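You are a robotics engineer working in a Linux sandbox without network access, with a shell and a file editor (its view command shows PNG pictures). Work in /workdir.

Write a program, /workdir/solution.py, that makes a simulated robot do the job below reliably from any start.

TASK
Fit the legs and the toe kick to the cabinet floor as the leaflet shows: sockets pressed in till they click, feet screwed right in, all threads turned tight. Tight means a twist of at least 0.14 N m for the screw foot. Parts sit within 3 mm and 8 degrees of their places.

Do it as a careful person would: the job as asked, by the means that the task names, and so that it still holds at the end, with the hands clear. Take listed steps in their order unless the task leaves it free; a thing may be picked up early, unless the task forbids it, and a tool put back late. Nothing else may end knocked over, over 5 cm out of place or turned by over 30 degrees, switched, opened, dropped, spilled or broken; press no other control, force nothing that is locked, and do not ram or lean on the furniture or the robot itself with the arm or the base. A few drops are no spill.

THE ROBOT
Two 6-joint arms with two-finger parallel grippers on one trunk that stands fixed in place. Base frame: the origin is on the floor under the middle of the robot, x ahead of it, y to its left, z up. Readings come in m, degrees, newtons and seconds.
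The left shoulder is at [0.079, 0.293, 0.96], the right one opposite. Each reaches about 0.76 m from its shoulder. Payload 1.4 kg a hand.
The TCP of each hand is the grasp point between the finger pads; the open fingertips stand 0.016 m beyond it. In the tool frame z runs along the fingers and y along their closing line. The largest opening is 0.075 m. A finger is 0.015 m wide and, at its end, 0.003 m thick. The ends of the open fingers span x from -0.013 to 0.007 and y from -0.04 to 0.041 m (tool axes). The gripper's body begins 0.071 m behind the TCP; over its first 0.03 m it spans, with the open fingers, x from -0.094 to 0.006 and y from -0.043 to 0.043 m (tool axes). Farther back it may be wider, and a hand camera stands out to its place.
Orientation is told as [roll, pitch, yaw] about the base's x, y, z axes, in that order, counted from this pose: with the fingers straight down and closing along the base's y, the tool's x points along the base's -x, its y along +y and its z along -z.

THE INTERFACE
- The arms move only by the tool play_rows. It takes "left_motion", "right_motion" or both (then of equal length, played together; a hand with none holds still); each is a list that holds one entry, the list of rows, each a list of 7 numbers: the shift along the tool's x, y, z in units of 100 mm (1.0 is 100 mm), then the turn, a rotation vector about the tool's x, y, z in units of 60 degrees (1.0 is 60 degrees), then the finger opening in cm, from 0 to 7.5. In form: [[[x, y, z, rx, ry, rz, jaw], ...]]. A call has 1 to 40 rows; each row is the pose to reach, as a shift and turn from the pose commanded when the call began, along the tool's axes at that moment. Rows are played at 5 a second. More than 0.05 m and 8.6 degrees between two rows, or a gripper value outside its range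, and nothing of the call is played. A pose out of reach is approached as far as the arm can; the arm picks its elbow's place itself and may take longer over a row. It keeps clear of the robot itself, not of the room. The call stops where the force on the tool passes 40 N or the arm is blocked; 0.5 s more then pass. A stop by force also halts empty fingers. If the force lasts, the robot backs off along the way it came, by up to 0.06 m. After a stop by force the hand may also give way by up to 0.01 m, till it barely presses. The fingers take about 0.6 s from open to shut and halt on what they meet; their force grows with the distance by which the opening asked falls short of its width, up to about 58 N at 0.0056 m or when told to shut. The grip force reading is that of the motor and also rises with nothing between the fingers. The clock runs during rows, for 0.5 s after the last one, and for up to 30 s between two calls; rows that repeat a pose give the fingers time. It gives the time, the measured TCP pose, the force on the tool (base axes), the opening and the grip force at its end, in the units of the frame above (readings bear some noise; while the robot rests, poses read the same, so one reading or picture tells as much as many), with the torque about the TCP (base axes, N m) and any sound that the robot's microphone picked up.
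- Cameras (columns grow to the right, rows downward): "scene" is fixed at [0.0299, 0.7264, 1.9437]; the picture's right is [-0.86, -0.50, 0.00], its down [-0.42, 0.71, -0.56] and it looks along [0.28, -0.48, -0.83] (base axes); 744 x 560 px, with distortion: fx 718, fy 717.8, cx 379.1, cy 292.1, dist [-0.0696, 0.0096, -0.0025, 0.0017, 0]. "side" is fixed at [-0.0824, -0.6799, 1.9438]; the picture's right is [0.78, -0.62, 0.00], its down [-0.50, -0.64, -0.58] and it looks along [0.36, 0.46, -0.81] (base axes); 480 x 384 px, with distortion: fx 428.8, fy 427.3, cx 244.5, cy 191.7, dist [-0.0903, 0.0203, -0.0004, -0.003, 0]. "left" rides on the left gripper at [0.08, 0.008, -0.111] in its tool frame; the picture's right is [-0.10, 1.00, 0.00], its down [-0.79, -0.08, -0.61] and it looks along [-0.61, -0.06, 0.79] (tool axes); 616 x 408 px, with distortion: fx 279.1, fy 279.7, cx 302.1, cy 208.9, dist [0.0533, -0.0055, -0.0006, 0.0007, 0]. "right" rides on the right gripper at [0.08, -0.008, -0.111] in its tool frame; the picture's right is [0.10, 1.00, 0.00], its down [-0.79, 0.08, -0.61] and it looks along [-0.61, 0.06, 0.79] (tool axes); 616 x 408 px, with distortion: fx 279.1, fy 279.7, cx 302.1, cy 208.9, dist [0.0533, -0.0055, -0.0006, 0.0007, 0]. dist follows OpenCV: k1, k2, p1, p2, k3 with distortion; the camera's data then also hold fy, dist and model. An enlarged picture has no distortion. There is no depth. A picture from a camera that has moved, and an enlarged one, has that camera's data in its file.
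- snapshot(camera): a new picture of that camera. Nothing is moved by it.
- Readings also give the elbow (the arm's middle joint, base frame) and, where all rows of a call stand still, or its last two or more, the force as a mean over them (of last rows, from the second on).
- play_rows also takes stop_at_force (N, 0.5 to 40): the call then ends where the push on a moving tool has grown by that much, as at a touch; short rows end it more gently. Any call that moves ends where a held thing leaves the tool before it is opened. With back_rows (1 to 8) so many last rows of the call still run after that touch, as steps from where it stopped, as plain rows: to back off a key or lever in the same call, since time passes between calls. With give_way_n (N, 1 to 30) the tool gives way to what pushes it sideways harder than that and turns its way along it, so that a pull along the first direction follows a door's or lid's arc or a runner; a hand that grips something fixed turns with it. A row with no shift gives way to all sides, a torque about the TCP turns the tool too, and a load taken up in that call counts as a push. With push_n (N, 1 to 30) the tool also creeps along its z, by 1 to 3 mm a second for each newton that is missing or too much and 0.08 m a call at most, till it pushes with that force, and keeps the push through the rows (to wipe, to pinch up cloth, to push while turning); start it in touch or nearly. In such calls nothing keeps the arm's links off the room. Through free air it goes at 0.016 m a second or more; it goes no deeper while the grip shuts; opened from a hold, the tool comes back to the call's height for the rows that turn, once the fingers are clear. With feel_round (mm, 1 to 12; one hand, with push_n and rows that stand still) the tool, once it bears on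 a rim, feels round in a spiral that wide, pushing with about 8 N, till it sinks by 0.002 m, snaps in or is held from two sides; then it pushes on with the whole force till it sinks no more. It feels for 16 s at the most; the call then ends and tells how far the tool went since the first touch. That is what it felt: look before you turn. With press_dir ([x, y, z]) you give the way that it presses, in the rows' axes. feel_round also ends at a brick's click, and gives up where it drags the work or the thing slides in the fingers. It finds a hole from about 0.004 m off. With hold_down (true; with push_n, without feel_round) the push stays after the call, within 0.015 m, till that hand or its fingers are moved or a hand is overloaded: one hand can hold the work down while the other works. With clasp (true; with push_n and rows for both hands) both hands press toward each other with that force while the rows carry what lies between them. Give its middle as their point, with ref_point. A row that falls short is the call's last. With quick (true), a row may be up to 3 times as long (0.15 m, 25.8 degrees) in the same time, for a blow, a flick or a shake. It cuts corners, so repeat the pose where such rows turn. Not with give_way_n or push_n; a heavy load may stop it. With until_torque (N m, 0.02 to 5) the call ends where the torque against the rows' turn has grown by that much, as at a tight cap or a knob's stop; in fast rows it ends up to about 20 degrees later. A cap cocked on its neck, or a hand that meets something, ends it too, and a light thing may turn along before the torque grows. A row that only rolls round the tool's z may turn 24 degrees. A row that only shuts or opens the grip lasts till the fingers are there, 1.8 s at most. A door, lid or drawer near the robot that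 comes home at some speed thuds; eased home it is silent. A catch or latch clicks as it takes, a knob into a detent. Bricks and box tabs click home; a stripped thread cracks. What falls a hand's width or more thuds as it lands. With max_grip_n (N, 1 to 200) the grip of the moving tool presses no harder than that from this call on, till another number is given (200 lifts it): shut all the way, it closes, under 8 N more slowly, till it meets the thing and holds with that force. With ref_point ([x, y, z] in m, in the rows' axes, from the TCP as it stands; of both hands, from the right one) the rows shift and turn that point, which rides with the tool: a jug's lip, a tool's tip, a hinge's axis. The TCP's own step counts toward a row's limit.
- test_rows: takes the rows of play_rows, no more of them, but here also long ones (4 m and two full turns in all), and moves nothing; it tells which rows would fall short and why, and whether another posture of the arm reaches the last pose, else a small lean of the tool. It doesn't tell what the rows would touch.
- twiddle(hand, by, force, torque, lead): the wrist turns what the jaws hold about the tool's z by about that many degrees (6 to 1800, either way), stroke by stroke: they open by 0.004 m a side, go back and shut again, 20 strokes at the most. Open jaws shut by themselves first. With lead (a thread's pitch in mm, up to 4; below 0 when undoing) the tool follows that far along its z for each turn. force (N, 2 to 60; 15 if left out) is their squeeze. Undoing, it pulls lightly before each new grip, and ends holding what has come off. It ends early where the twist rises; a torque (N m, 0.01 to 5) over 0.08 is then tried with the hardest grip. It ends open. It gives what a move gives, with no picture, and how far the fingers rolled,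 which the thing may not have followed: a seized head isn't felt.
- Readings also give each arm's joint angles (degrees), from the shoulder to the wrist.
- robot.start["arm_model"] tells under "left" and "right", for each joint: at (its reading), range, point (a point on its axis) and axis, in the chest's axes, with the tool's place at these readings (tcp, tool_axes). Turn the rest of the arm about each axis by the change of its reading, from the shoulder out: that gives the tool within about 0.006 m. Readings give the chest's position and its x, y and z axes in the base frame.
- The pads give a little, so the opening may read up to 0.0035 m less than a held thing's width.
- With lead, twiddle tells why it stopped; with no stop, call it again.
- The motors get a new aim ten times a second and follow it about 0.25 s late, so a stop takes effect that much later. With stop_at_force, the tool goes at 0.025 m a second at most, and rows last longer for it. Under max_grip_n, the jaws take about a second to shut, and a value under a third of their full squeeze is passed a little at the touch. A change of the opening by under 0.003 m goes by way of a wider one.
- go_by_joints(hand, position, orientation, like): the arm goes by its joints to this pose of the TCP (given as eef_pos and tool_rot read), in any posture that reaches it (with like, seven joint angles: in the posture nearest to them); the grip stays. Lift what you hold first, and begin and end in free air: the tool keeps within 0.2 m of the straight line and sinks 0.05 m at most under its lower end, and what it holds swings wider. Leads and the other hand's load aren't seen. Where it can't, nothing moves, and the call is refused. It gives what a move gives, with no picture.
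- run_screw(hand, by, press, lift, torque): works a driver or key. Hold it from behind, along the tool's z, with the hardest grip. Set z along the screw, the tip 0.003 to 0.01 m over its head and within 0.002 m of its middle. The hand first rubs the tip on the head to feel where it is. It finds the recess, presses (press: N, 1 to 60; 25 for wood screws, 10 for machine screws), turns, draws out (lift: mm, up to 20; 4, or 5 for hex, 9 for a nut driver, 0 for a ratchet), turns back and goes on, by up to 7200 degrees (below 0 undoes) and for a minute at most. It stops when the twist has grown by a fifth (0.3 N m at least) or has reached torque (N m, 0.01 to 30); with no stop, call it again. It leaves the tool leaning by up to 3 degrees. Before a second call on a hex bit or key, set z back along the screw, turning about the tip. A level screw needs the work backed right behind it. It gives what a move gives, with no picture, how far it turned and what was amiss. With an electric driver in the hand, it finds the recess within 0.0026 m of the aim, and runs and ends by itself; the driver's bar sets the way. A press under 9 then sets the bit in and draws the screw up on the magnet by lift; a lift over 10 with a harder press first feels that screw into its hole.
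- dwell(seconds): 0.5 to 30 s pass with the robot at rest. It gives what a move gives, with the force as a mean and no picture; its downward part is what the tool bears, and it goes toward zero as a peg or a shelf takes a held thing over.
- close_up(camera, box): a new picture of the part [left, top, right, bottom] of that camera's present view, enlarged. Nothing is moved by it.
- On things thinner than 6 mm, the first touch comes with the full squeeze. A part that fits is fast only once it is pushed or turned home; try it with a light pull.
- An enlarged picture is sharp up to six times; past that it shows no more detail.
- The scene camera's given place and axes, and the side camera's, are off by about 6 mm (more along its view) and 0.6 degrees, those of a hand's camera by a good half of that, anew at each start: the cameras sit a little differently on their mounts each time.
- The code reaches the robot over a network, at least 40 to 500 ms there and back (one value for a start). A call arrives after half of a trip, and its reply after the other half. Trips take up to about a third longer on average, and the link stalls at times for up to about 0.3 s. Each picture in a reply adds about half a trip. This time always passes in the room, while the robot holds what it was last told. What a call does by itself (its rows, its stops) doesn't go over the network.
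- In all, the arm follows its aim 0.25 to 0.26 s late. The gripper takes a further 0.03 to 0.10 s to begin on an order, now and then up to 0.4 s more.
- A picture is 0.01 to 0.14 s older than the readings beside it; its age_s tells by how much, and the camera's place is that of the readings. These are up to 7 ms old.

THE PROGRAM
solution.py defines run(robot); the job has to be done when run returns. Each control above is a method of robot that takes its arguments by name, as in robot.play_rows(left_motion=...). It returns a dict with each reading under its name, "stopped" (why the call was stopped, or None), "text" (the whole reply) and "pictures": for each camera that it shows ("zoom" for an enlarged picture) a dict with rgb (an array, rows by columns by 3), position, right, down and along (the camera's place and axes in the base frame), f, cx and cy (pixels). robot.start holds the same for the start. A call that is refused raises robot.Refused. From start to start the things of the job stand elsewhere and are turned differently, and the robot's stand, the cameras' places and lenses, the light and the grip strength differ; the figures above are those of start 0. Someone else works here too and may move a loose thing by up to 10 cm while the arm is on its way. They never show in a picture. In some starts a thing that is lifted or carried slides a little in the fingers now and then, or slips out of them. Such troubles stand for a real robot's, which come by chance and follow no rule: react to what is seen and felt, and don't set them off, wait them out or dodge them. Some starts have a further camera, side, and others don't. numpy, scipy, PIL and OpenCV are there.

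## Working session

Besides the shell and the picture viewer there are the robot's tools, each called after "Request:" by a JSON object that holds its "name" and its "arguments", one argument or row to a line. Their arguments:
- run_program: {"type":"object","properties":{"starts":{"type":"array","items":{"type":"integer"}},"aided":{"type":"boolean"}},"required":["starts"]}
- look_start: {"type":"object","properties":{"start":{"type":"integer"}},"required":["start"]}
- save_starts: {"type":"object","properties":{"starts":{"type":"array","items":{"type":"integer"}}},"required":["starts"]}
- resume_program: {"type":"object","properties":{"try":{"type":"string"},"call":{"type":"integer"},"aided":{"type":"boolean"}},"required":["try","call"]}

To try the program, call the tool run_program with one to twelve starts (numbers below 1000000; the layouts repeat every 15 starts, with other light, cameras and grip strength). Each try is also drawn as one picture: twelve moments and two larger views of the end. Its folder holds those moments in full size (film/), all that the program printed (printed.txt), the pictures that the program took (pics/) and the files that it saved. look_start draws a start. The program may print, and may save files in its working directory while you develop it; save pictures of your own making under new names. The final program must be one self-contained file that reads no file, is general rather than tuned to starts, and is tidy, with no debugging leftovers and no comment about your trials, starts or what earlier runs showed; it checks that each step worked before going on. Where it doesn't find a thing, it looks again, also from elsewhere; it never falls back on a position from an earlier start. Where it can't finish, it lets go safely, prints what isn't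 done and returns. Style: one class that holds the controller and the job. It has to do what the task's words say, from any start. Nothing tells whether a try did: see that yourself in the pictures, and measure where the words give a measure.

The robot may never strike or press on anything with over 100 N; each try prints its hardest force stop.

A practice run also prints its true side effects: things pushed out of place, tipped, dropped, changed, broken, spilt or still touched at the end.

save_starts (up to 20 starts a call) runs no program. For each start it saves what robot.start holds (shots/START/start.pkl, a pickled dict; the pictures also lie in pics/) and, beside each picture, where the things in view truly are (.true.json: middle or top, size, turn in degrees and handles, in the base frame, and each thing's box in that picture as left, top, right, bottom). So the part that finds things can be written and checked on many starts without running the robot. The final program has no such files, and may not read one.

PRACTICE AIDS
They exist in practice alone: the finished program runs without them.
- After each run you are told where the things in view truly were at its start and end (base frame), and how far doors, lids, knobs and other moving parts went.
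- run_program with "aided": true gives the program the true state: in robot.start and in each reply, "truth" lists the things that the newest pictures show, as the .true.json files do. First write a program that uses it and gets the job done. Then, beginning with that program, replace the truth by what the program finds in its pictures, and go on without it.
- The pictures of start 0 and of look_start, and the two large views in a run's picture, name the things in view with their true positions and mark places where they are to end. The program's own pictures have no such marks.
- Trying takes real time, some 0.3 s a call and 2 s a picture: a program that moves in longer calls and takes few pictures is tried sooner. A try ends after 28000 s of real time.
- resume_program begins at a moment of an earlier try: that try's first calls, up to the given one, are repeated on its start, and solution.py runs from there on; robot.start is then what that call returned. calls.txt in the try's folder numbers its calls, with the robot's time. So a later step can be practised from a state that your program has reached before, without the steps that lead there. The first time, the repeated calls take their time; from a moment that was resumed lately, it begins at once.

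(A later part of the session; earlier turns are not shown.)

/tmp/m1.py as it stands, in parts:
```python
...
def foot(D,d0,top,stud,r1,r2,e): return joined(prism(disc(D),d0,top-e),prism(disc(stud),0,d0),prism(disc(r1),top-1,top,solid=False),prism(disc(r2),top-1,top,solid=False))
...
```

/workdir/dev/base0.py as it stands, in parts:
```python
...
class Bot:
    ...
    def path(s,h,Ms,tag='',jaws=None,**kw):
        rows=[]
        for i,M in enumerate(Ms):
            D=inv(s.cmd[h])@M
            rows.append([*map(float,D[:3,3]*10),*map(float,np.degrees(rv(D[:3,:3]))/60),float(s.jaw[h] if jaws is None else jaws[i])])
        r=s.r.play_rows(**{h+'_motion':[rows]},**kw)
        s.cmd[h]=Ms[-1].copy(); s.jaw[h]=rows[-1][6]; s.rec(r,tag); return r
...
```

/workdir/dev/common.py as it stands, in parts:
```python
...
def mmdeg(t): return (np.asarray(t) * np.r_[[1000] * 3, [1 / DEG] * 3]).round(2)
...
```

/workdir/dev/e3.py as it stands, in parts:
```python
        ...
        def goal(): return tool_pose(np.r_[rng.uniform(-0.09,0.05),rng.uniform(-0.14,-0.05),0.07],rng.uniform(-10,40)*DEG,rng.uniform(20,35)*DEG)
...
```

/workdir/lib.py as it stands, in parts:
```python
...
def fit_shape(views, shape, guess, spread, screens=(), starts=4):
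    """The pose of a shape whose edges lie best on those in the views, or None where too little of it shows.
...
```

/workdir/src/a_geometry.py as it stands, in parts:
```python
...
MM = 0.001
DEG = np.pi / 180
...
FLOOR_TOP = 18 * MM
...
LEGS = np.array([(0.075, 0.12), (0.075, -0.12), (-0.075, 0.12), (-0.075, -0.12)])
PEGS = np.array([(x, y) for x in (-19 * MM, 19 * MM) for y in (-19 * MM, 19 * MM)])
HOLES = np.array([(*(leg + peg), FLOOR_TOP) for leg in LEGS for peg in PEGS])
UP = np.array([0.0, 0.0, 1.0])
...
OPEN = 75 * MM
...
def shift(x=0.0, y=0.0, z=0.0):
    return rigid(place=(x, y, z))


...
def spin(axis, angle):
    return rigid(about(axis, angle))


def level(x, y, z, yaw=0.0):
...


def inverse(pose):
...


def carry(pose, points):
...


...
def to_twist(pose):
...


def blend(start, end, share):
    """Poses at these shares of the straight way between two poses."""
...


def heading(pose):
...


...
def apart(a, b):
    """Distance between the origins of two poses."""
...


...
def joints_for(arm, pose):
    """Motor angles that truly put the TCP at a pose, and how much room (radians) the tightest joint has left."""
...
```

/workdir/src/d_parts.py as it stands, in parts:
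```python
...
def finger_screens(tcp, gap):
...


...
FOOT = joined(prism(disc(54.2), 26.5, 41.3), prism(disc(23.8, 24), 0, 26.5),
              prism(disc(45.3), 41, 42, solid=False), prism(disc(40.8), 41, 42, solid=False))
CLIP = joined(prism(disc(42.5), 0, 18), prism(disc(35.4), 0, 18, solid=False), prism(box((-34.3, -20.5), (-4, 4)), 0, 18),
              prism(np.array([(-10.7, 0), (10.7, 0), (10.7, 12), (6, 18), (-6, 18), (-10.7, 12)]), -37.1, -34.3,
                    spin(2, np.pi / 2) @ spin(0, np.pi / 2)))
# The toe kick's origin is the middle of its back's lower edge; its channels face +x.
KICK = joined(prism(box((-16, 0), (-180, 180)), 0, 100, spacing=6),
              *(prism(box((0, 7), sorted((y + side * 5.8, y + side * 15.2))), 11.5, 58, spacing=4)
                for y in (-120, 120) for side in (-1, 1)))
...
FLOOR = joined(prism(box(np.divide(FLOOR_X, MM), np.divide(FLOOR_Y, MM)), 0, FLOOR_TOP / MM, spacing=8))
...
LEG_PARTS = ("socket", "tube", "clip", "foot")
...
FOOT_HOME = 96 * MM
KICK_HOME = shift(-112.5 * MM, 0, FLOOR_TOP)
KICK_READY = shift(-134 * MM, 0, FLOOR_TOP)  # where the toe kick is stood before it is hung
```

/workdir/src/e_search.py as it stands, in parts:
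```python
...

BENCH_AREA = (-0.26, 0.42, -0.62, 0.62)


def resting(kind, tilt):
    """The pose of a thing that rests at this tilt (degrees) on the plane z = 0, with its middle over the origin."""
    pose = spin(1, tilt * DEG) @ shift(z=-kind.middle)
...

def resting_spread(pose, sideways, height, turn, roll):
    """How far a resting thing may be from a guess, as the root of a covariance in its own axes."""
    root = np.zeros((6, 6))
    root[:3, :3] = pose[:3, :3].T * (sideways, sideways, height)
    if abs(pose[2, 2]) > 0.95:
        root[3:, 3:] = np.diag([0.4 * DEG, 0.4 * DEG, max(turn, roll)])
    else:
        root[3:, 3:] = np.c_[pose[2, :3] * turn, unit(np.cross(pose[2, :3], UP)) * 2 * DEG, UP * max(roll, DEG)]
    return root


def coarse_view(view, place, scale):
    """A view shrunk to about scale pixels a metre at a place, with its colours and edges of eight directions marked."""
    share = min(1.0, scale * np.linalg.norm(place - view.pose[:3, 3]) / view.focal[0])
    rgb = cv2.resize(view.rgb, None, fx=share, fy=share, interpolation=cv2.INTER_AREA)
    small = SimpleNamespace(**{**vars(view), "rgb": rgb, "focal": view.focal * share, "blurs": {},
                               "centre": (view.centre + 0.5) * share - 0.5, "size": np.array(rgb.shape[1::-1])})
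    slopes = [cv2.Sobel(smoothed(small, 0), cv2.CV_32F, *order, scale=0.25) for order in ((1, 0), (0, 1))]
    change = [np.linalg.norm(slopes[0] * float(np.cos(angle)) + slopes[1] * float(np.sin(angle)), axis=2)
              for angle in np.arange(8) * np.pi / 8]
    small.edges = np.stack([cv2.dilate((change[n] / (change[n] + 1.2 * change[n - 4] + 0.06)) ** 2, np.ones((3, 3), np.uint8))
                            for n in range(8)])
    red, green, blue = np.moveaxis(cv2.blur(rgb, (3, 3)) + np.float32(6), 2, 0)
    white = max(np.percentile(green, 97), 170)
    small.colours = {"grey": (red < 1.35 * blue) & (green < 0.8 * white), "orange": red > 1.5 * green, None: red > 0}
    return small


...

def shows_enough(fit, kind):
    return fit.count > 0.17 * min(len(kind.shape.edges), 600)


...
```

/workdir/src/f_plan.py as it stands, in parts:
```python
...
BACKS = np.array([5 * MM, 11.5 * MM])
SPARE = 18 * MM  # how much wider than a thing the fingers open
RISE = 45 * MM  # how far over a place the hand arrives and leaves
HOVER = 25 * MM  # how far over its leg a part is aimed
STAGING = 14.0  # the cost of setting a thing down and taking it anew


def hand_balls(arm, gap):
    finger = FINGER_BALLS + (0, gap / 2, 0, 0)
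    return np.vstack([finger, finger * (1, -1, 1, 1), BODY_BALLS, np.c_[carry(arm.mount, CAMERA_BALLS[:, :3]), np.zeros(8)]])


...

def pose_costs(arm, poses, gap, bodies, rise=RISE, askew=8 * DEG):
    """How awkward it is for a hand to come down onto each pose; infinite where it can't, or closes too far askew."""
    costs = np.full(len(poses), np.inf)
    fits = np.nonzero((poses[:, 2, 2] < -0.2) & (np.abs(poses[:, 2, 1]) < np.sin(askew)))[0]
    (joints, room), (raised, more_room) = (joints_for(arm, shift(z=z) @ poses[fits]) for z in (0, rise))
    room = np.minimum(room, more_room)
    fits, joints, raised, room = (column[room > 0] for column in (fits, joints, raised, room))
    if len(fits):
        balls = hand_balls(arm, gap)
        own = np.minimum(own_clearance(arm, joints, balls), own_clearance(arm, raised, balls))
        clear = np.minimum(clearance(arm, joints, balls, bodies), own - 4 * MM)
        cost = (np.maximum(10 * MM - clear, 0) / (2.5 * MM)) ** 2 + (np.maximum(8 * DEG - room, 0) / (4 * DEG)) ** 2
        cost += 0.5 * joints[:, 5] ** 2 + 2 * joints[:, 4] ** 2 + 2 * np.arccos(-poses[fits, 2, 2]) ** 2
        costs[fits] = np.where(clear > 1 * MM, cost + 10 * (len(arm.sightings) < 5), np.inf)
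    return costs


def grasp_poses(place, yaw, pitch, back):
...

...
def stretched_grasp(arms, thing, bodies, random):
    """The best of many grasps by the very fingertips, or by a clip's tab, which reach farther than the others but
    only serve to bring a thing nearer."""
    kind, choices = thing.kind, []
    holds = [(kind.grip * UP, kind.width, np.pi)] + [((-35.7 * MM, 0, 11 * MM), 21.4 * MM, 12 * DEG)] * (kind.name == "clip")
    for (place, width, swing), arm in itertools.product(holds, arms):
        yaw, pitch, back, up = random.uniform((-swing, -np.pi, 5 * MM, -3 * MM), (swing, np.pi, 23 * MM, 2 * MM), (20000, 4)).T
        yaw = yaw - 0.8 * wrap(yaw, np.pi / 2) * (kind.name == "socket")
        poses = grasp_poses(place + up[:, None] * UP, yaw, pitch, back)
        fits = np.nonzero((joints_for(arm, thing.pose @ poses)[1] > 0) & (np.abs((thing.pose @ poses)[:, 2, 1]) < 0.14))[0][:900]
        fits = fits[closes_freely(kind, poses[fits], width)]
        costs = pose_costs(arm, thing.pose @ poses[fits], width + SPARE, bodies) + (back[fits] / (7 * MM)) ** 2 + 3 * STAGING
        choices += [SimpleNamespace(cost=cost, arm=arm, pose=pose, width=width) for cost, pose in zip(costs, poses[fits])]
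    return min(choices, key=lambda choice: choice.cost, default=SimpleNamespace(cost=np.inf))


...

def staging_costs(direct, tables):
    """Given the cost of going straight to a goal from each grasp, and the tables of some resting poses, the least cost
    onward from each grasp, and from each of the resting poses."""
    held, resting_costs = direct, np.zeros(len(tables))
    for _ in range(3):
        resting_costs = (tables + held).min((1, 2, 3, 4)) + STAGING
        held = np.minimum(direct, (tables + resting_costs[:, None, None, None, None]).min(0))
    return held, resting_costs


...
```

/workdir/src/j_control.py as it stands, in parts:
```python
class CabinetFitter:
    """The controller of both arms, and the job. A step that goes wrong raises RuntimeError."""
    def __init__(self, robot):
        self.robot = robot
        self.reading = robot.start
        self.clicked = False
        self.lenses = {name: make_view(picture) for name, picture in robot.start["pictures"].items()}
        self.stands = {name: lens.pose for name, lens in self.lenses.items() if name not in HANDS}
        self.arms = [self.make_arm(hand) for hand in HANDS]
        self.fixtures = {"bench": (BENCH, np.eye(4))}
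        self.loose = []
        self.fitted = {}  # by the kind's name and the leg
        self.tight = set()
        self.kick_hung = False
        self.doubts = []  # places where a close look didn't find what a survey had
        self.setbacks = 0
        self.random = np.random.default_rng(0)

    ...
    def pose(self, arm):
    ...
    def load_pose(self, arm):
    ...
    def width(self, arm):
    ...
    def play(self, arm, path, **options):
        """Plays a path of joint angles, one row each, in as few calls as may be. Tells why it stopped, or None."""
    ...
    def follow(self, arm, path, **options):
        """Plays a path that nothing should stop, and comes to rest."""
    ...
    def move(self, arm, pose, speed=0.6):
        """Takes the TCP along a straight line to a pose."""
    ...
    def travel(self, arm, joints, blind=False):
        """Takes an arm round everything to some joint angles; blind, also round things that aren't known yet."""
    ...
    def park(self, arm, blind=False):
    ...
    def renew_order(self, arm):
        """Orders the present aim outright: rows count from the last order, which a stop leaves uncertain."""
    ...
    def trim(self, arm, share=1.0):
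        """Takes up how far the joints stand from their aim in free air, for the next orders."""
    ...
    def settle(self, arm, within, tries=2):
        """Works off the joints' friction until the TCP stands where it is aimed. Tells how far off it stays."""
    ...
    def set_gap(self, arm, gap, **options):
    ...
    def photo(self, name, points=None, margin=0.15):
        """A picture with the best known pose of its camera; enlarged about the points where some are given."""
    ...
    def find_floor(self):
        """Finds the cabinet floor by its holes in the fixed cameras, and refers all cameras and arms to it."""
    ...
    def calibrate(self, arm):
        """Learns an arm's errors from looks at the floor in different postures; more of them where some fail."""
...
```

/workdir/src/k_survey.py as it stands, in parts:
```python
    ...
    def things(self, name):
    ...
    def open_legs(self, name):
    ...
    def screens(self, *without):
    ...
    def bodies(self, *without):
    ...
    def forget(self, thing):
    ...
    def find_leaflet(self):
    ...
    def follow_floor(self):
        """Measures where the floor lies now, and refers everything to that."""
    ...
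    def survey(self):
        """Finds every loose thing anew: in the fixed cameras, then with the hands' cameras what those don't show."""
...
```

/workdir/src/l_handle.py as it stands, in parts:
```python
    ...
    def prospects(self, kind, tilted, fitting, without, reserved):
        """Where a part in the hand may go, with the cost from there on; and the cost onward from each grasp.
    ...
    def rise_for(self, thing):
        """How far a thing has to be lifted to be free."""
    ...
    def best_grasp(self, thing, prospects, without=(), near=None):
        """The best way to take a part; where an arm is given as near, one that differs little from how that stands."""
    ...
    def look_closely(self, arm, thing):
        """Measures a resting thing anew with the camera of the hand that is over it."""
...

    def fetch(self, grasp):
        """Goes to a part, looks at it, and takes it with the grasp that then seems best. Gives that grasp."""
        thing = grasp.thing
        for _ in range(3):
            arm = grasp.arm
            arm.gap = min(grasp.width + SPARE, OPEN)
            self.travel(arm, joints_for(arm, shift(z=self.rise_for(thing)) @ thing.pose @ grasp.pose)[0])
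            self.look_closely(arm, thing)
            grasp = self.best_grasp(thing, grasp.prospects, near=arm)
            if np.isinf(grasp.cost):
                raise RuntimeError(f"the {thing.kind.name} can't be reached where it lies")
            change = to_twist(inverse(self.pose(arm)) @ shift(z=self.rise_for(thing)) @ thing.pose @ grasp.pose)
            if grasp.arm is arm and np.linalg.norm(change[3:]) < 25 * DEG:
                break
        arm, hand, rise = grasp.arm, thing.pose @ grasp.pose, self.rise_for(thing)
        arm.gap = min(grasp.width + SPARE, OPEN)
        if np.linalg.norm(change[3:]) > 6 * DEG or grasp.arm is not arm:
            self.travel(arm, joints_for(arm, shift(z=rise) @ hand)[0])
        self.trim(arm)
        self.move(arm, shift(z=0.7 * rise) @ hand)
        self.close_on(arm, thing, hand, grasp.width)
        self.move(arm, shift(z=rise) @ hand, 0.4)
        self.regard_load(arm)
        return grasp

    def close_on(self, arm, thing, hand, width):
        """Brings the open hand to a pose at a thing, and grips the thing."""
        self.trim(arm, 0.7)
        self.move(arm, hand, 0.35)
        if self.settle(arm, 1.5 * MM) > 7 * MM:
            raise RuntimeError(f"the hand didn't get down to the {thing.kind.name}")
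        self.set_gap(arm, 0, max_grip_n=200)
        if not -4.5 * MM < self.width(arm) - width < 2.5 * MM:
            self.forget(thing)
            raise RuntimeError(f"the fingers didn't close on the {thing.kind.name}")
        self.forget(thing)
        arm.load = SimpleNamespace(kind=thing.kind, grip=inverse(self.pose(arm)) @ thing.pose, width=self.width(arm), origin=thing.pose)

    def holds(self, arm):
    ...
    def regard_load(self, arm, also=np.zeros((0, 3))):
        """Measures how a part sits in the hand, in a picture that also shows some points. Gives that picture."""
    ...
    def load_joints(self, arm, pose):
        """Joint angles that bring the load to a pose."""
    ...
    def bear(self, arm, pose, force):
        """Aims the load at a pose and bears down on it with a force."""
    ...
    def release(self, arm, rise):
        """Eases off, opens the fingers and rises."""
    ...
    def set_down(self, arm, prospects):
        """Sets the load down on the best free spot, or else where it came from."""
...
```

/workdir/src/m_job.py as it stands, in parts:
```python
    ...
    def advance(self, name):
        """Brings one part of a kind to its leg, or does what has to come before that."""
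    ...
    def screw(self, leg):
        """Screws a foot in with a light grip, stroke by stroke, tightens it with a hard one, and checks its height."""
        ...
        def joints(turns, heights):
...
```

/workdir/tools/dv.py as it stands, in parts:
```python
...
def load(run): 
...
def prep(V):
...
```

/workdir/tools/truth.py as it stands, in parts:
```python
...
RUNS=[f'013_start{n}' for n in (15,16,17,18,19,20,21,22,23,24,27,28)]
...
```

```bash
            self.move(arm, shift(z=kind.entry + HOVER - self.load_pose(arm)[2, 3]) @ true_pose(arm, arm.aim), 0.4)
        self.stagings += 1
        self.set_down(arm, prospects)

    def take_aim(self, arm, leg, entry):
        """Brings a part over its leg and sees both in one picture. Gives the pose in which it should enter, or None
        if it has slid in the fingers so far that the hand can't bring it there."""
        kind = arm.load.kind
        support = self.fitted.get(({"tube": "socket", "clip": "tube", "foot": "tube"}.get(kind.name), leg))
        shape, pose = (support.kind.shape, support.pose) if support else (LEG_HOLES, shift(*LEGS[leg]))
        self.travel(arm, self.load_joints(arm, shift(z=HOVER) @ entry))
        view = self.regard_load(arm, carry(pose, shape.corners))
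        spread = np.r_[np.array([2.5, 2.5, 0.2]) * MM, np.array([1, 1, 0] if kind.entry > 0.1 else [0.1, 0.1, 0.5]) * DEG + 1e-4]
        fit = fit_shape([view], shape, pose, spread, [(kind.shape, self.load_pose(arm)), *self.screens(support)])
        if fit and fit.score < FOUND:
            raise RuntimeError("the leg isn't where it was seen")
        if fit:
            entry = shift(*(carry(fit.pose, [(0, 0, kind.entry - pose[2, 3])])[0] - entry[:3, 3])[:2]) @ entry
        cost = pose_costs(arm, (shift(z=kind.seat - kind.entry) @ entry @ inverse(arm.load.grip))[None], arm.load.width,
                          self.bodies(), kind.entry - kind.seat, 25 * DEG)
        self.trim(arm)
        return entry if np.isfinite(cost[0]) else None

    def tap(self, arm, pose, over, under):
        """Lowers the load lightly from some way over a pose to some way under it. Tells where it got to from there."""
        heights = (over + 6 * MM, over + 6 * MM, over + 3 * MM, over, over / 3, -under / 2, -under)
        path = np.array([self.load_joints(arm, shift(z=height) @ pose) for height in heights])
        stopped = self.play(arm, path[:4])
        self.trim(arm, 0.6)
        stopped = stopped or self.play(arm, path[4:] + np.outer((0, 0.5, 1), self.leaning(arm, -UP * 3, pose[:3, 3])))
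        if not self.holds(arm) or (stopped and "reach" not in stopped):
            raise RuntimeError(f"the {arm.load.kind.name} was stopped over its leg: {stopped}")
        return self.load_pose(arm)[:3, 3] - pose[:3, 3]

    def feel_in(self, arm, entry):
        """Touches down beside the opening to learn its height, then taps wherever the opening most likely is, until
        the part sinks in and goes home. Tells whether it did."""
        beside = 6 * MM * unit(self.pose(arm)[:3, 1] * (1, 1, 0))
        depth = np.clip(self.tap(arm, rigid(place=beside) @ entry, 5 * MM, 6 * MM)[2], -6 * MM, 6 * MM)
        ray = self.load_pose(arm)[:3, 3] + UP * 25 * MM - self.camera_pose(arm.name)[:3, 3]
        arm.load.grip = inverse(self.pose(arm)) @ rigid(place=-depth * ray / min(ray[2], -0.6 * np.linalg.norm(ray))) @ self.load_pose(arm)
        arm.load.grip = inverse(self.pose(arm)) @ shift(z=entry[2, 3] - self.load_pose(arm)[2, 3]) @ self.load_pose(arm)
        offsets = np.moveaxis(np.mgrid[-20:21, -20:21], 0, -1) * 0.25 * MM
        squares = (offsets ** 2).sum(-1) / MM ** 2
        belief, heights = np.exp(-squares / 2) + 0.03 * np.exp(-squares / 12), [0.0]
        for _ in range(10):
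            aim = offsets.reshape(-1, 2)[ndimage.gaussian_filter(belief, 3.2).argmax()]
            reached = self.tap(arm, shift(*aim) @ entry, 2 * MM, 4 * MM)
            if reached[2] < np.median(heights) - 1.2 * MM and self.push_home(arm, shift(*reached[:2]) @ entry):
                return True
            heights.append(reached[2])
            belief *= 1 - 0.9 / (1 + np.exp((np.linalg.norm(offsets - reached[:2], axis=-1) - 1 * MM) / (0.2 * MM)))
        return False

    def push_home(self, arm, entry):
        """Presses a socket in until it clicks, or slides another part down as far as it goes. Tells whether it got there."""
        kind = arm.load.kind
        if kind.name == "socket":
            self.clicked = False
            for force in (8, 14, 19, 24, 29, 33):
                stopped = self.bear(arm, shift(z=-6 * MM) @ entry, force)
                if self.clicked or stopped or (force > 12 and self.load_pose(arm)[2, 3] > kind.entry - 2 * MM):
                    break
            return self.clicked or self.load_pose(arm)[2, 3] < kind.seat + 1 * MM
        seat = shift(z=kind.seat - kind.entry) @ entry
        if kind.name == "clip":
            seat = level(*(self.fitted["tube", int(np.linalg.norm(LEGS - seat[:2, 3], axis=1).argmin())].pose[:2, 3] + seat[:2, 3]) / 2, kind.seat)
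        way = blend(entry, seat, np.linspace(0, 1, 3 + int((kind.entry - kind.seat) / (8 * MM)))[1:])
        self.play(arm, self.load_joints(arm, way) + self.leaning(arm, -UP * 2, seat[:3, 3]))
        for force, turn in ((4, 0), (7, 4), (7, -4), (10, 0)):
            self.bear(arm, shift(z=-2 * MM) @ seat @ spin(2, turn * DEG), force)
            if self.load_pose(arm)[2, 3] < kind.seat + 2.5 * MM:
                return True
        return False

    def leave_on_leg(self, arm, leg):
        """Lets go of a part on its leg, a clip with its tab turned exactly to the front, and checks how it sits."""
        kind = arm.load.kind
        for _ in range(3 * (kind.name == "clip")):
            self.play(arm, arm.joints[None])
            self.regard_load(arm)
            here = self.load_pose(arm)
            if abs(heading(here)) < 0.8 * DEG:
                break
            self.play(arm, self.load_joints(arm, here @ spin(2, -heading(here)))[None])
        part = SimpleNamespace(kind=kind, pose=level(*self.load_pose(arm)[:2, 3], kind.seat, heading(self.load_pose(arm))))
        self.release(arm, max(RISE, kind.entry - kind.seat + HOVER))
        view = self.photo(arm.name, carry(part.pose, kind.shape.corners), 0.3)
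        fit = fit_shape([view], kind.shape, part.pose, np.r_[np.array([1.5, 1.5, 3]) * MM, np.array([1, 1, 3]) * DEG], self.screens())
        if not fit or fit.score < FOUND:
            raise RuntimeError(f"the {kind.name} isn't seen on its leg")
        part.pose = fit.pose
        self.note_on_leg(part, leg, 5 * MM)

    def screw_arc(self, foot):
        """The arm that can turn a foot farthest in one stroke, its grasp, and the headings of the stroke."""
        kind, choices = foot.kind, []
        for arm, pitch in itertools.product(self.arms, np.arange(0, 56, 5) * DEG):
            grasp = grasp_poses(kind.grip * UP, 0, pitch, BACKS[0])
            base = carry(arm.stand, [arm.links.base])[0]
            yaws = np.arctan2(*(foot.pose[:2, 3] - base[:2])[::-1]) + np.arange(115, -116, -5) * DEG
            costs = pose_costs(arm, rigid(about(2, yaws), (*foot.pose[:2, 3], FOOT_HOME)) @ grasp, OPEN, self.bodies(foot),
                               kind.seat - FOOT_HOME, margin=(6 * MM, 3 * DEG))
            for run in ndimage.find_objects(ndimage.label(np.isfinite(costs))[0]):
                spare = max(0, len(yaws[run]) - 37) // 2
                stroke = yaws[run][spare:spare + 37]
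                choices.append((len(stroke) * (1 - 0.5 * pitch) - 20 * (len(arm.sightings) < 5), arm, grasp, stroke))
        if not choices or len(max(choices, key=lambda choice: choice[0])[3]) < 5:
            raise RuntimeError("no hand can turn the foot")
        return max(choices, key=lambda choice: choice[0])[1:]

    def screw(self, leg):
        """Screws a foot in with a light grip, stroke by stroke, tightens it with a hard one, and checks its height."""
        foot = self.fitted["foot", leg]
        arm, grasp, yaws = self.screw_arc(foot)
        middle, stroke = len(yaws) // 2, yaws[0] - yaws[-1]

        def joints(turns, heights):
            return joints_for(arm, rigid(about(2, turns), foot.pose[:3, 3] * (1, 1, 0) + np.multiply.outer(heights, UP)) @ grasp)[0]

        def twist():
            return self.reading[f"{arm.name}_torque"][2]

        arm.gap = OPEN
        self.travel(arm, joints(yaws[middle], foot.pose[2, 3] + 30 * MM))
        height = self.see_foot(arm, foot, 2.5 * MM)
        self.trim(arm)
        self.follow(arm, joints(yaws[[middle] * 3], height + np.array([20, 8, 0]) * MM))
        self.trim(arm, 0.6)
        now, stalls = middle, 0
        for _ in range(int(4.5 * 2 * np.pi / stroke) + 2):
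            self.follow(arm, joints(np.r_[yaws[now::-3], yaws[0]], height), quick=True)
            self.grip_foot(arm, 12 + 6 * stalls)
            lower = max(height - THREAD_PITCH * stroke / (2 * np.pi), FOOT_HOME)
            turns = np.linspace(yaws[0], yaws[-1], 2 + int(stroke / (14 * DEG)))
            self.follow(arm, joints(turns, np.linspace(height, lower, len(turns)) - 1 * MM), quick=True)
            now, height, stalled = len(yaws) - 1, lower, twist() > 0.17
            self.play(arm, arm.joints[None] - 0 * arm.trail)
            self.set_gap(arm, OPEN)
            if stalled:
                self.follow(arm, joints(np.r_[yaws[:middle:-3], yaws[middle]], height), quick=True)
                now, stalls = middle, stalls + 1
                if self.tighten(arm, joints(yaws[middle] - np.arange(0, 15, 2) * DEG, height - 1 * MM)):
                    break
        else:
            raise RuntimeError("the foot doesn't come tight")
        self.follow(arm, joints(yaws[[middle] * 2], np.array([height + 15 * MM, FOOT_HOME + 45 * MM])))
        foot.pose[2, 3] = FOOT_HOME
        if self.see_foot(arm, foot, 1.5 * MM) > FOOT_HOME + 4 * MM:
            raise RuntimeError("the foot isn't right in")
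        self.tight.add(leg)

    def see_foot(self, arm, foot, sideways):
        """Measures a foot on its tube, and tells the height of its lower end."""
        view = self.photo(arm.name, carry(foot.pose, FOOT.corners), 0.4)
        spread = np.r_[sideways, sideways, 3 * MM, 1 * DEG, 1 * DEG, 1e-4]
        fit = fit_shape([view], FOOT, foot.pose, spread, self.screens(foot))
        if not fit or fit.score < FOUND:
            self.fitted = {key: part for key, part in self.fitted.items() if part is not foot}
            raise RuntimeError("the foot isn't seen on its tube")
        foot.pose = level(*carry(fit.pose, [foot.kind.grip * UP])[0, :2], fit.pose[2, 3])
        return fit.pose[2, 3]

    def grip_foot(self, arm, force):
        self.set_gap(arm, 0, max_grip_n=force)
        if abs(self.width(arm) - KINDS["foot"].width) > 5 * MM:
            raise RuntimeError("the fingers didn't close on the foot")

    def tighten(self, arm, path):
        """Twists a foot with the hardest grip, a little farther each time. Tells whether it stood the twist."""
        self.grip_foot(arm, 200)
        start, tight = self.reading[f"{arm.name}_torque"][2], False
        for joints in path[2:]:
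            self.follow(arm, joints[None])
            tight = self.reading[f"{arm.name}_torque"][2] - max(start, 0) > TIGHT
            if tight:
                break
        self.play(arm, arm.joints[None])
        self.set_gap(arm, OPEN)
        return tight
EOF
```

```text
(no output)
```

```bash
cd /workdir; cat > src/n_kick.py <<'EOF'

    # -------------------------------------------------------------------------------------------- the toe kick

    def kick_grasp(self, kick, goal):
        """The arm and the grasp, at the middle of the toe kick's upper edge, that best take it to a goal. To reach it
        the hand may lean across it; it rights itself in the fingers. Gives the leaning grasp and the righted one."""
        side, pitch, tilt = np.array(list(itertools.product((-90, 90), range(-20, 41, 5), range(0, 37, 3)))).T * DEG
        edge, upright = shift(-kick.kind.width / 2, 0, kick.kind.grip), grasp_poses(np.zeros(3), side, pitch, BACKS[0])
        leaning, righted = edge @ spin(1, -tilt) @ upright, edge @ upright
        costs = np.array([pose_costs(arm, kick.pose @ leaning, KICK_GAP, self.bodies(kick), askew=45 * DEG)
                          + pose_costs(arm, goal @ righted, KICK_GAP, self.bodies(kick)) + (tilt / (8 * DEG)) ** 2 + 3 * pitch ** 2
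                          for arm in self.arms])
        costs += self.random.uniform(0, min(self.setbacks, 3), costs.shape)
        number, best = np.unravel_index(costs.argmin(), costs.shape)
        if np.isinf(costs.min()):
            raise RuntimeError("the toe kick can't be reached")
        return self.arms[number], leaning[best], righted[best]

    def take_kick(self, goal, rise):
        if not self.things("toe kick"):
            raise RuntimeError("the toe kick isn't to be seen standing")
        kick = self.things("toe kick")[0]
        arm, leaning, righted = self.kick_grasp(kick, goal)
        arm.gap = KICK_GAP
        self.travel(arm, joints_for(arm, shift(z=RISE) @ kick.pose @ leaning)[0])
        self.look_closely(arm, kick)
        hand = kick.pose @ leaning
        self.trim(arm)
        self.move(arm, shift(z=0.7 * RISE) @ hand)
        self.close_on(arm, kick, hand, kick.kind.width)
        arm.load.grip = inverse(righted) @ inverse(leaning @ inverse(hand) @ kick.pose @ inverse(leaning))
        arm.trail = arm.trail + self.leaning(arm, UP * KICK_WEIGHT, hand[:3, 3])
        self.move(arm, shift(z=rise) @ hand, 0.25)
        return arm

    def regard_kick(self, arm):
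        """Measures how the toe kick hangs in the hand: with the hand's camera, then against the floor with the fixed ones."""
        self.regard_load(arm)
        views = [self.photo(name, carry(self.load_pose(arm), KICK.corners), 0.05) for name in self.stands]
        spread = np.r_[[1.5 * MM] * 3, [0.7 * DEG] * 3]
        fit = fit_shape(views, KICK, self.load_pose(arm), spread, finger_screens(self.pose(arm), self.width(arm)) + self.screens())
        if fit and fit.score > FOUND:
            arm.load.grip = inverse(self.pose(arm)) @ fit.pose

    def put_kick(self, arm):
        """Stands the toe kick in the hand on the floor, in front of the legs."""
        self.travel(arm, self.load_joints(arm, shift(z=30 * MM) @ KICK_READY))
        self.trim(arm)
        self.regard_kick(arm)
        self.move(arm, shift(z=12 * MM) @ KICK_READY @ inverse(arm.load.grip), 0.2)
        self.settle(arm, 1.5 * MM)
        self.move(arm, shift(z=-1 * MM) @ KICK_READY @ inverse(arm.load.grip), 0.06)
        self.bear(arm, shift(z=-2 * MM) @ KICK_READY, KICK_WEIGHT)
        kick = SimpleNamespace(kind=arm.load.kind, pose=level(*self.load_pose(arm)[:2, 3], FLOOR_TOP, heading(self.load_pose(arm))))
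        self.loose.append(kick)
        arm.trail = arm.trail - self.leaning(arm, UP * KICK_WEIGHT, self.pose(arm)[:3, 3])
        self.release(arm, RISE)
        self.look_closely(arm, kick)

    def stand_kick(self):
        self.put_kick(self.take_kick(KICK_READY, RISE))

    def see_tabs(self, views):
        """Where the middle between the clips' tabs is."""
        tabs = []
        for leg in FRONT_LEGS:
            clip = self.fitted["clip", leg]
            fit = fit_shape(views, CLIP, clip.pose, np.r_[0.7 * MM, 0.7 * MM, 0.1 * MM, 1e-3, 1e-3, 3 * DEG], self.screens(clip))
            clip.pose = fit.pose if fit and fit.score > LIKELY else clip.pose
            tabs.append(carry(clip.pose, [(-37.1 * MM, 0, 0)])[0])
        return np.mean(tabs, 0)

    def hang_kick(self):
        """Leans the toe kick against the clips' tabs, with its channels over them, and slides it down."""
        if not any(apart(kick.pose, KICK_READY) < 15 * MM for kick in self.things("toe kick")):
            return self.stand_kick()
        for arm in self.arms:
            self.park(arm)
        self.follow_floor()
        tabs = self.see_tabs([self.photo(name, carry(shift(*LEGS[leg], 46 * MM), CLIP.corners), 0.5) for leg in FRONT_LEGS for name in self.stands])
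        home = shift(tabs[0], tabs[1], FLOOR_TOP)
        arm = self.take_kick(KICK_HOME, 38 * MM)
        for number, offset in enumerate(np.array([0, 2, -2, 0, 4, -4, 1, -1]) * MM):
            over = shift(y=offset, z=38 * MM) @ home
            for look in (number % 3 == 0, False):
                self.move(arm, shift(x=-13 * MM) @ over @ inverse(arm.load.grip), 0.3)
                self.settle(arm, 0.8 * MM, 3)
                if look:
                    self.regard_kick(arm)
            if self.slide_kick(arm, over):
                break
        else:
            raise RuntimeError("the toe kick doesn't go down on the tabs")
        kick = SimpleNamespace(kind=arm.load.kind, pose=level(*self.load_pose(arm)[:2, 3], FLOOR_TOP))
        self.loose.append(kick)
        arm.trail = arm.trail - self.leaning(arm, UP * KICK_WEIGHT, self.pose(arm)[:3, 3])
        self.release(arm, RISE + 20 * MM)
        self.park(arm)
        self.follow_floor()
        views = [self.photo(name, carry(kick.pose, KICK.corners), 0.05) for name in self.stands]
        fit = fit_shape(views, KICK, kick.pose, np.r_[3 * MM, 3 * MM, 0.3 * MM, 0.1 * DEG, 1 * DEG, 1 * DEG], self.screens(kick))
        if not fit or fit.score < FOUND or np.abs((carry(fit.pose, KICK.corners) - carry(KICK_HOME, KICK.corners))[:16:2]).max() > 4 * MM:
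            raise RuntimeError("the toe kick isn't in its place")
        kick.pose, self.kick_hung = fit.pose, True

    def slide_kick(self, arm, over):
        """Presses the toe kick's back lightly against the tabs and lowers it. Tells whether it got down to the floor."""
        push = self.leaning(arm, np.array([1.5, 0, 0]), over[:3, 3])
        self.follow(arm, self.load_joints(arm, blend(shift(x=-13 * MM) @ over, over, np.linspace(0.2, 1, 5))))
        self.follow(arm, self.load_joints(arm, over) + np.outer((0.3, 0.6, 1), push))
        start, down = over, self.leaning(arm, -UP * 2, self.pose(arm)[:3, 3])
        for drop, least in ((14 * MM, 8 * MM), (42 * MM, 33 * MM)):
            end = shift(z=-drop) @ over
            self.follow(arm, self.load_joints(arm, blend(start, end, np.linspace(0.15, 1, 7))) + push + down)
            start = end
            if self.load_pose(arm)[2, 3] > over[2, 3] - least:
                self.follow(arm, self.load_joints(arm, blend(self.load_pose(arm), over, np.linspace(0, 1, 4))))
                return False
        return True

    # ------------------------------------------------------------------------------------------------- the job

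    def prepare(self):
        """Clears the fixed cameras' view, finds the floor and the leaflet, and learns the arms' errors."""
        for arm in self.arms:
            self.park(arm)
            self.renew_order(arm)
        if "leaflet" not in self.fixtures:
            self.find_floor()
            self.find_leaflet()
        for arm in self.arms:
            if len(arm.sightings) < 5:
                self.calibrate(arm)

    def let_go(self, arm):
        """After a setback: sets down what the hand still holds, or just opens it, and rises clear."""
        if self.holds(arm) and not hasattr(arm.load, "troubled"):
            arm.load.troubled, kind = True, arm.load.kind
            height = 60 * MM if kind.large else kind.entry + HOVER
            self.move(arm, shift(z=max(height - self.load_pose(arm)[2, 3], 5 * MM)) @ self.pose(arm), 0.3)
            if kind.large:
                self.put_kick(arm)
            else:
                self.set_down(arm, self.prospects(kind, True, False, (), ()))
        arm.load = None
        if self.pose(arm)[2, 3] < 0.17:
            self.play(arm, arm.joints[None])
            self.set_gap(arm, max(arm.gap, self.width(arm) + SPARE))
            self.move(arm, shift(z=0.18 - self.pose(arm)[2, 3]) @ self.pose(arm), 0.5)

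    def still_to_do(self):
        steps = [f"{len(self.open_legs(name))} x {name}" for name in LEG_PARTS if self.open_legs(name)]
        steps += [f"{len(LEGS) - len(self.tight)} x screwing a foot tight"] * (len(self.tight) < len(LEGS))
        return steps + ["the toe kick"] * (not self.kick_hung)

    def next_step(self):
        """Does the next thing in the leaflet's order."""
        slack = [leg for name, leg in self.fitted if name == "foot" and leg not in self.tight]
        names = [name for name in LEG_PARTS if self.open_legs(name)]
        if slack:
            self.screw(slack[0])
        elif names:
            self.advance(names[0])
        else:
            self.hang_kick()

    def work(self):
        """Works through the job; after each setback it lets go, looks at everything anew and goes on from there."""
        ready, steps = False, 0
        while self.still_to_do() and self.setbacks <= MOST_SETBACKS and steps < MOST_STEPS:
            try:
                if self.surveyed:
                    steps += 1
                    self.next_step()
                else:
                    for arm in self.arms:
                        self.let_go(arm)
                    if not ready:
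                        self.prepare()
                        ready = True
                    self.survey()
                    self.surveyed = True
            except (RuntimeError, ValueError, self.robot.Refused) as trouble:
                self.setbacks, self.surveyed = self.setbacks + 1, False
                print(f"Setback: {trouble}.")
        for arm in self.arms:
            for step in (self.let_go, self.let_go, self.park):
                try:
                    step(arm)
                except (RuntimeError, ValueError, self.robot.Refused) as trouble:
                    print(f"While clearing the {arm.name} hand: {trouble}.")
        print(f"Not done: {', '.join(self.still_to_do())}." if self.still_to_do() else "The legs and the toe kick are fitted.")
EOF
cat > src/z_run.py <<'EOF'


def run(robot):
    CabinetFitter(robot).work()
EOF
python3 - <<'EOF'
def sub(p,*pairs):
    s=open(p).read()
    for a,b in pairs:
        assert a in s,(p,a)
        s=s.replace(a,b)
    open(p,'w').write(s)
sub('src/a_geometry.py',("PEGS = np","FRONT_LEGS = (2, 3)\nPEGS = np"))
sub('src/d_parts.py',("KICK_HOME =","CLIP_SLACK = 3 * DEG  # how far a clip's tab may point aside\nTIGHT = 0.33  # N m, well over the twist that counts as tight\nKICK_WEIGHT = 4.0  # N\nKICK_GAP = 55 * MM\nKICK_HOME ="))
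sub('src/e_search.py',
("BENCH_AREA = (-0.26, 0.42, -0.62, 0.62)\n","""BENCH_AREA = (-0.26, 0.42, -0.62, 0.62)
TILE = np.array(list(itertools.product((-0.23, 0.38), (-0.24, 0.24), (0.03,))))  # a third of the bench
LOOKOUTS = ((0.25, 0.1), (0.2, 0.36), (-0.08, 0.35), (0.0, 0.0), (0.25, -0.1), (0.2, -0.36), (-0.08, -0.35))
FOUND, LIKELY, SURE, CERTAIN = 0.45, 0.6, 0.7, 0.76  # scores of fits
"""),
("def resting_spread(pose, sideways, height, turn, roll):","def resting_spread(pose, sideways, height, turn, roll, tilt=0.4 * DEG):"),
("np.diag([0.4 * DEG, 0.4 * DEG, max(turn, roll)])","np.diag([tilt, tilt, max(turn, roll)])"),
("def shows_enough(fit, kind):\n    return fit.count > 0.17 *","def shows_enough(fit, kind, share=1.0):\n    return fit.count > 0.17 * share *"),
("def coarse_view(",'''def held_spread(load, scale):
    """How far a thing in the hand may be from a guess: it slides and pivots between the pads, and a tube may be turned."""
    hand = inverse(load.grip)
    axes = hand[:3, :3]
    root = np.block([[axes, np.cross(hand[:3, 3], axes.T).T], [0 * axes, axes]])
    root = root * scale * np.r_[np.array([2.2, 1, 2.2]) * MM, np.array([1, 2.5, 1]) * DEG]
    return np.linalg.cholesky(root @ root.T + np.diag([0, 0, 0, 0, 0, (8 * DEG * scale * (load.kind.name == "tube")) ** 2]))


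def coarse_view('''))
sub('src/f_plan.py',
("def pose_costs(arm, poses, gap, bodies, rise=RISE, askew=8 * DEG):","def pose_costs(arm, poses, gap, bodies, rise=RISE, askew=8 * DEG, margin=(1 * MM, 0.0)):"),
("column[room > 0] for column","column[room > margin[1]] for column"),
("np.where(clear > 1 * MM, cost","np.where(clear > margin[0], cost"),
("pose=pose, width=width) for","pose=pose, width=width, firm=False) for"),
("def staging_costs(direct, tables):","def staging_costs(direct, tables, risks):"),
("min((1, 2, 3, 4)) + STAGING","min((1, 2, 3, 4)) + STAGING + risks"),
("STAGING = 14.0  # the cost of setting a thing down and taking it anew\n","""STAGING = 14.0  # the cost of setting a thing down and taking it anew
MOST_SETBACKS, MOST_STEPS = 30, 90
# Looks at the floor's holes: the hand's turn and pitch (degrees), and how far back from the middle and how high it is.
CALIBRATION = ((0, 0, 0.06, 0.20), (-65, 0, 0.05, 0.17), (-30, 22, 0.13, 0.19), (0, 38, 0.16, 0.17), (30, 22, 0.13, 0.19),
               (65, 0, 0.05, 0.17), (10, 8, 0.03, 0.15), (-15, 15, 0.1, 0.22), (20, 30, 0.18, 0.22), (-40, 8, 0.08, 0.2),
               (45, 10, 0.08, 0.2), (0, 25, 0.12, 0.15))
"""))
sub('src/j_control.py',("        self.setbacks = 0\n","        self.floor_seen = None\n        self.surveyed = False\n        self.setbacks = 0\n"))
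sub('src/m_job.py',("        self.stagings += 1\n",""),("arm.joints[None] - 0 * arm.trail","arm.joints[None]"),
("""        fit = fit_shape([view], FOOT, foot.pose, spread, self.screens(foot))
""","""        fits = [fit_shape([view], FOOT, level(*foot.pose[:2, 3], z), spread, self.screens(foot), 2)
                for z in np.linspace(FOOT_HOME, foot.kind.seat, 3)]
        fit = max(filter(None, fits), key=lambda one: one.merit, default=None)
"""),
("        view = self.photo(arm.name, carry(foot.pose, FOOT.corners), 0.4)","        view = self.photo(arm.name, carry(foot.pose, FOOT.corners), 0.5)"),
("FOOT_HOME + 45 * MM])))\n        foot.pose[2, 3] = FOOT_HOME\n","FOOT_HOME + 45 * MM])))\n        foot.pose[2, 3] = FOOT_HOME\n"))
s=open('src/l_handle.py').read()
i=s.index("    def fetch("); j=s.index("    def close_on(")
s=s[:i]+'''    def go_over(self, grasp):
        grasp.arm.gap = min(grasp.width + SPARE, OPEN)
        self.travel(grasp.arm, joints_for(grasp.arm, shift(z=self.rise_for(grasp.thing)) @ grasp.thing.pose @ grasp.pose)[0])

    def fetch(self, grasp):
        """Goes to a part, looks at it, and takes it with the grasp that then seems best. Gives that grasp."""
        thing = grasp.thing
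        for _ in range(3):
            self.go_over(grasp)
            arm = grasp.arm
            self.look_closely(arm, thing)
            grasp = self.best_grasp(thing, grasp.prospects, near=arm)
            if np.isinf(grasp.cost):
                raise RuntimeError(f"the {thing.kind.name} can't be reached where it lies")
            if grasp.arm is arm and np.linalg.norm(to_twist(inverse(self.pose(arm)) @ thing.pose @ grasp.pose)[3:]) < 25 * DEG:
                break
        self.go_over(grasp)
        self.close_on(grasp.arm, thing, thing.pose @ grasp.pose, grasp.width)
        self.move(grasp.arm, shift(z=self.rise_for(thing)) @ thing.pose @ grasp.pose, 0.4)
        self.regard_load(grasp.arm)
        return grasp

'''+s[j:]
s=s.replace('''        """Brings the open hand to a pose at a thing, and grips the thing."""
''','''        """Brings the open hand down to a pose at a thing, and grips the thing."""
        self.trim(arm)
        self.move(arm, shift(z=0.7 * RISE) @ hand)
''').replace('''        self.set_gap(arm, 0, max_grip_n=200)
        if not -4.5 * MM < self.width(arm) - width < 2.5 * MM:
            self.forget(thing)
            raise RuntimeError(f"the fingers didn't close on the {thing.kind.name}")
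        self.forget(thing)
''','''        self.set_gap(arm, 0, max_grip_n=200)
        self.forget(thing)
        if not -4.5 * MM < self.width(arm) - width < 2.5 * MM:
            raise RuntimeError(f"the fingers didn't close on the {thing.kind.name}")
''')
open('src/l_handle.py','w').write(s)
sub('src/n_kick.py',("""        self.trim(arm)
        self.move(arm, shift(z=0.7 * RISE) @ hand)
        self.close_on(""","        self.close_on("),
("inverse(righted) @ inverse(leaning @ inverse(hand) @ kick.pose @ inverse(leaning))","inverse(righted)"))
EOF
./build.sh; cat > /tmp/fl.py <<'EOF'
import sys,time; sys.path.insert(0,'/workdir/tools')
from truth import *
for r in RUNS:
    L=load(r); V=prep(L['views']); out=[]
    for name in L['stands']:
        v=[v for v in V if v.tag=='tile' and v.name==name][2]
        f=fit_shape([v],FLOOR,np.eye(4),resting_spread(np.eye(4),4*MM,.1*MM,1*DEG,0,0.02*DEG)); out.append(f'{name} {mmdeg(to_twist(f.pose))[[0,1,5]]} {f.score:.2f} {f.count}')
    print(r,*out)
EOF
python3 /tmp/fl.py
```

```text
013_start15 scene [ 1.72 -0.18 -0.  ] 0.80 246 side [ 1.66 -0.05  0.04] 0.79 246
013_start16 scene [ 2.07  0.48 -0.17] 0.46 246 side [ 1.85  0.39 -0.08] 0.69 246
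013_start17 scene [2.1  0.49 0.11] 0.58 246 side [ 1.69 -0.14 -0.01] 0.88 246
013_start18 scene [ 1.72 -0.13 -0.01] 0.87 246 side [1.79 0.27 0.  ] 0.67 246
013_start19 scene [ 1.52 -0.22 -0.  ] 0.79 246 side [ 2.75 -0.14  0.05] 0.66 246
013_start20 scene [ 1.68 -0.08  0.02] 0.74 246 side [2.28 0.12 0.03] 0.83 246
013_start21 scene [ 1.83 -0.03  0.03] 0.74 246 side [ 2.03  0.69 -0.01] 0.76 246
013_start22 scene [1.93 0.57 0.1 ] 0.72 199 side [ 1.65 -0.21  0.08] 0.79 246
013_start23 scene [ 1.67 -0.09 -0.02] 0.78 246 side [2.3  0.24 0.03] 0.79 246
013_start24 scene [1.58 0.71 0.09] 0.65 246 side [2.5  0.03 0.03] 0.73 246
013_start27 scene [ 1.51 -0.15 -0.02] 0.71 246 side [ 2.06  0.2  -0.13] 0.67 246
013_start28 scene [ 2.19  0.42 -0.07] 0.59 246 side [1.77 0.31 0.02] 0.82 246
```

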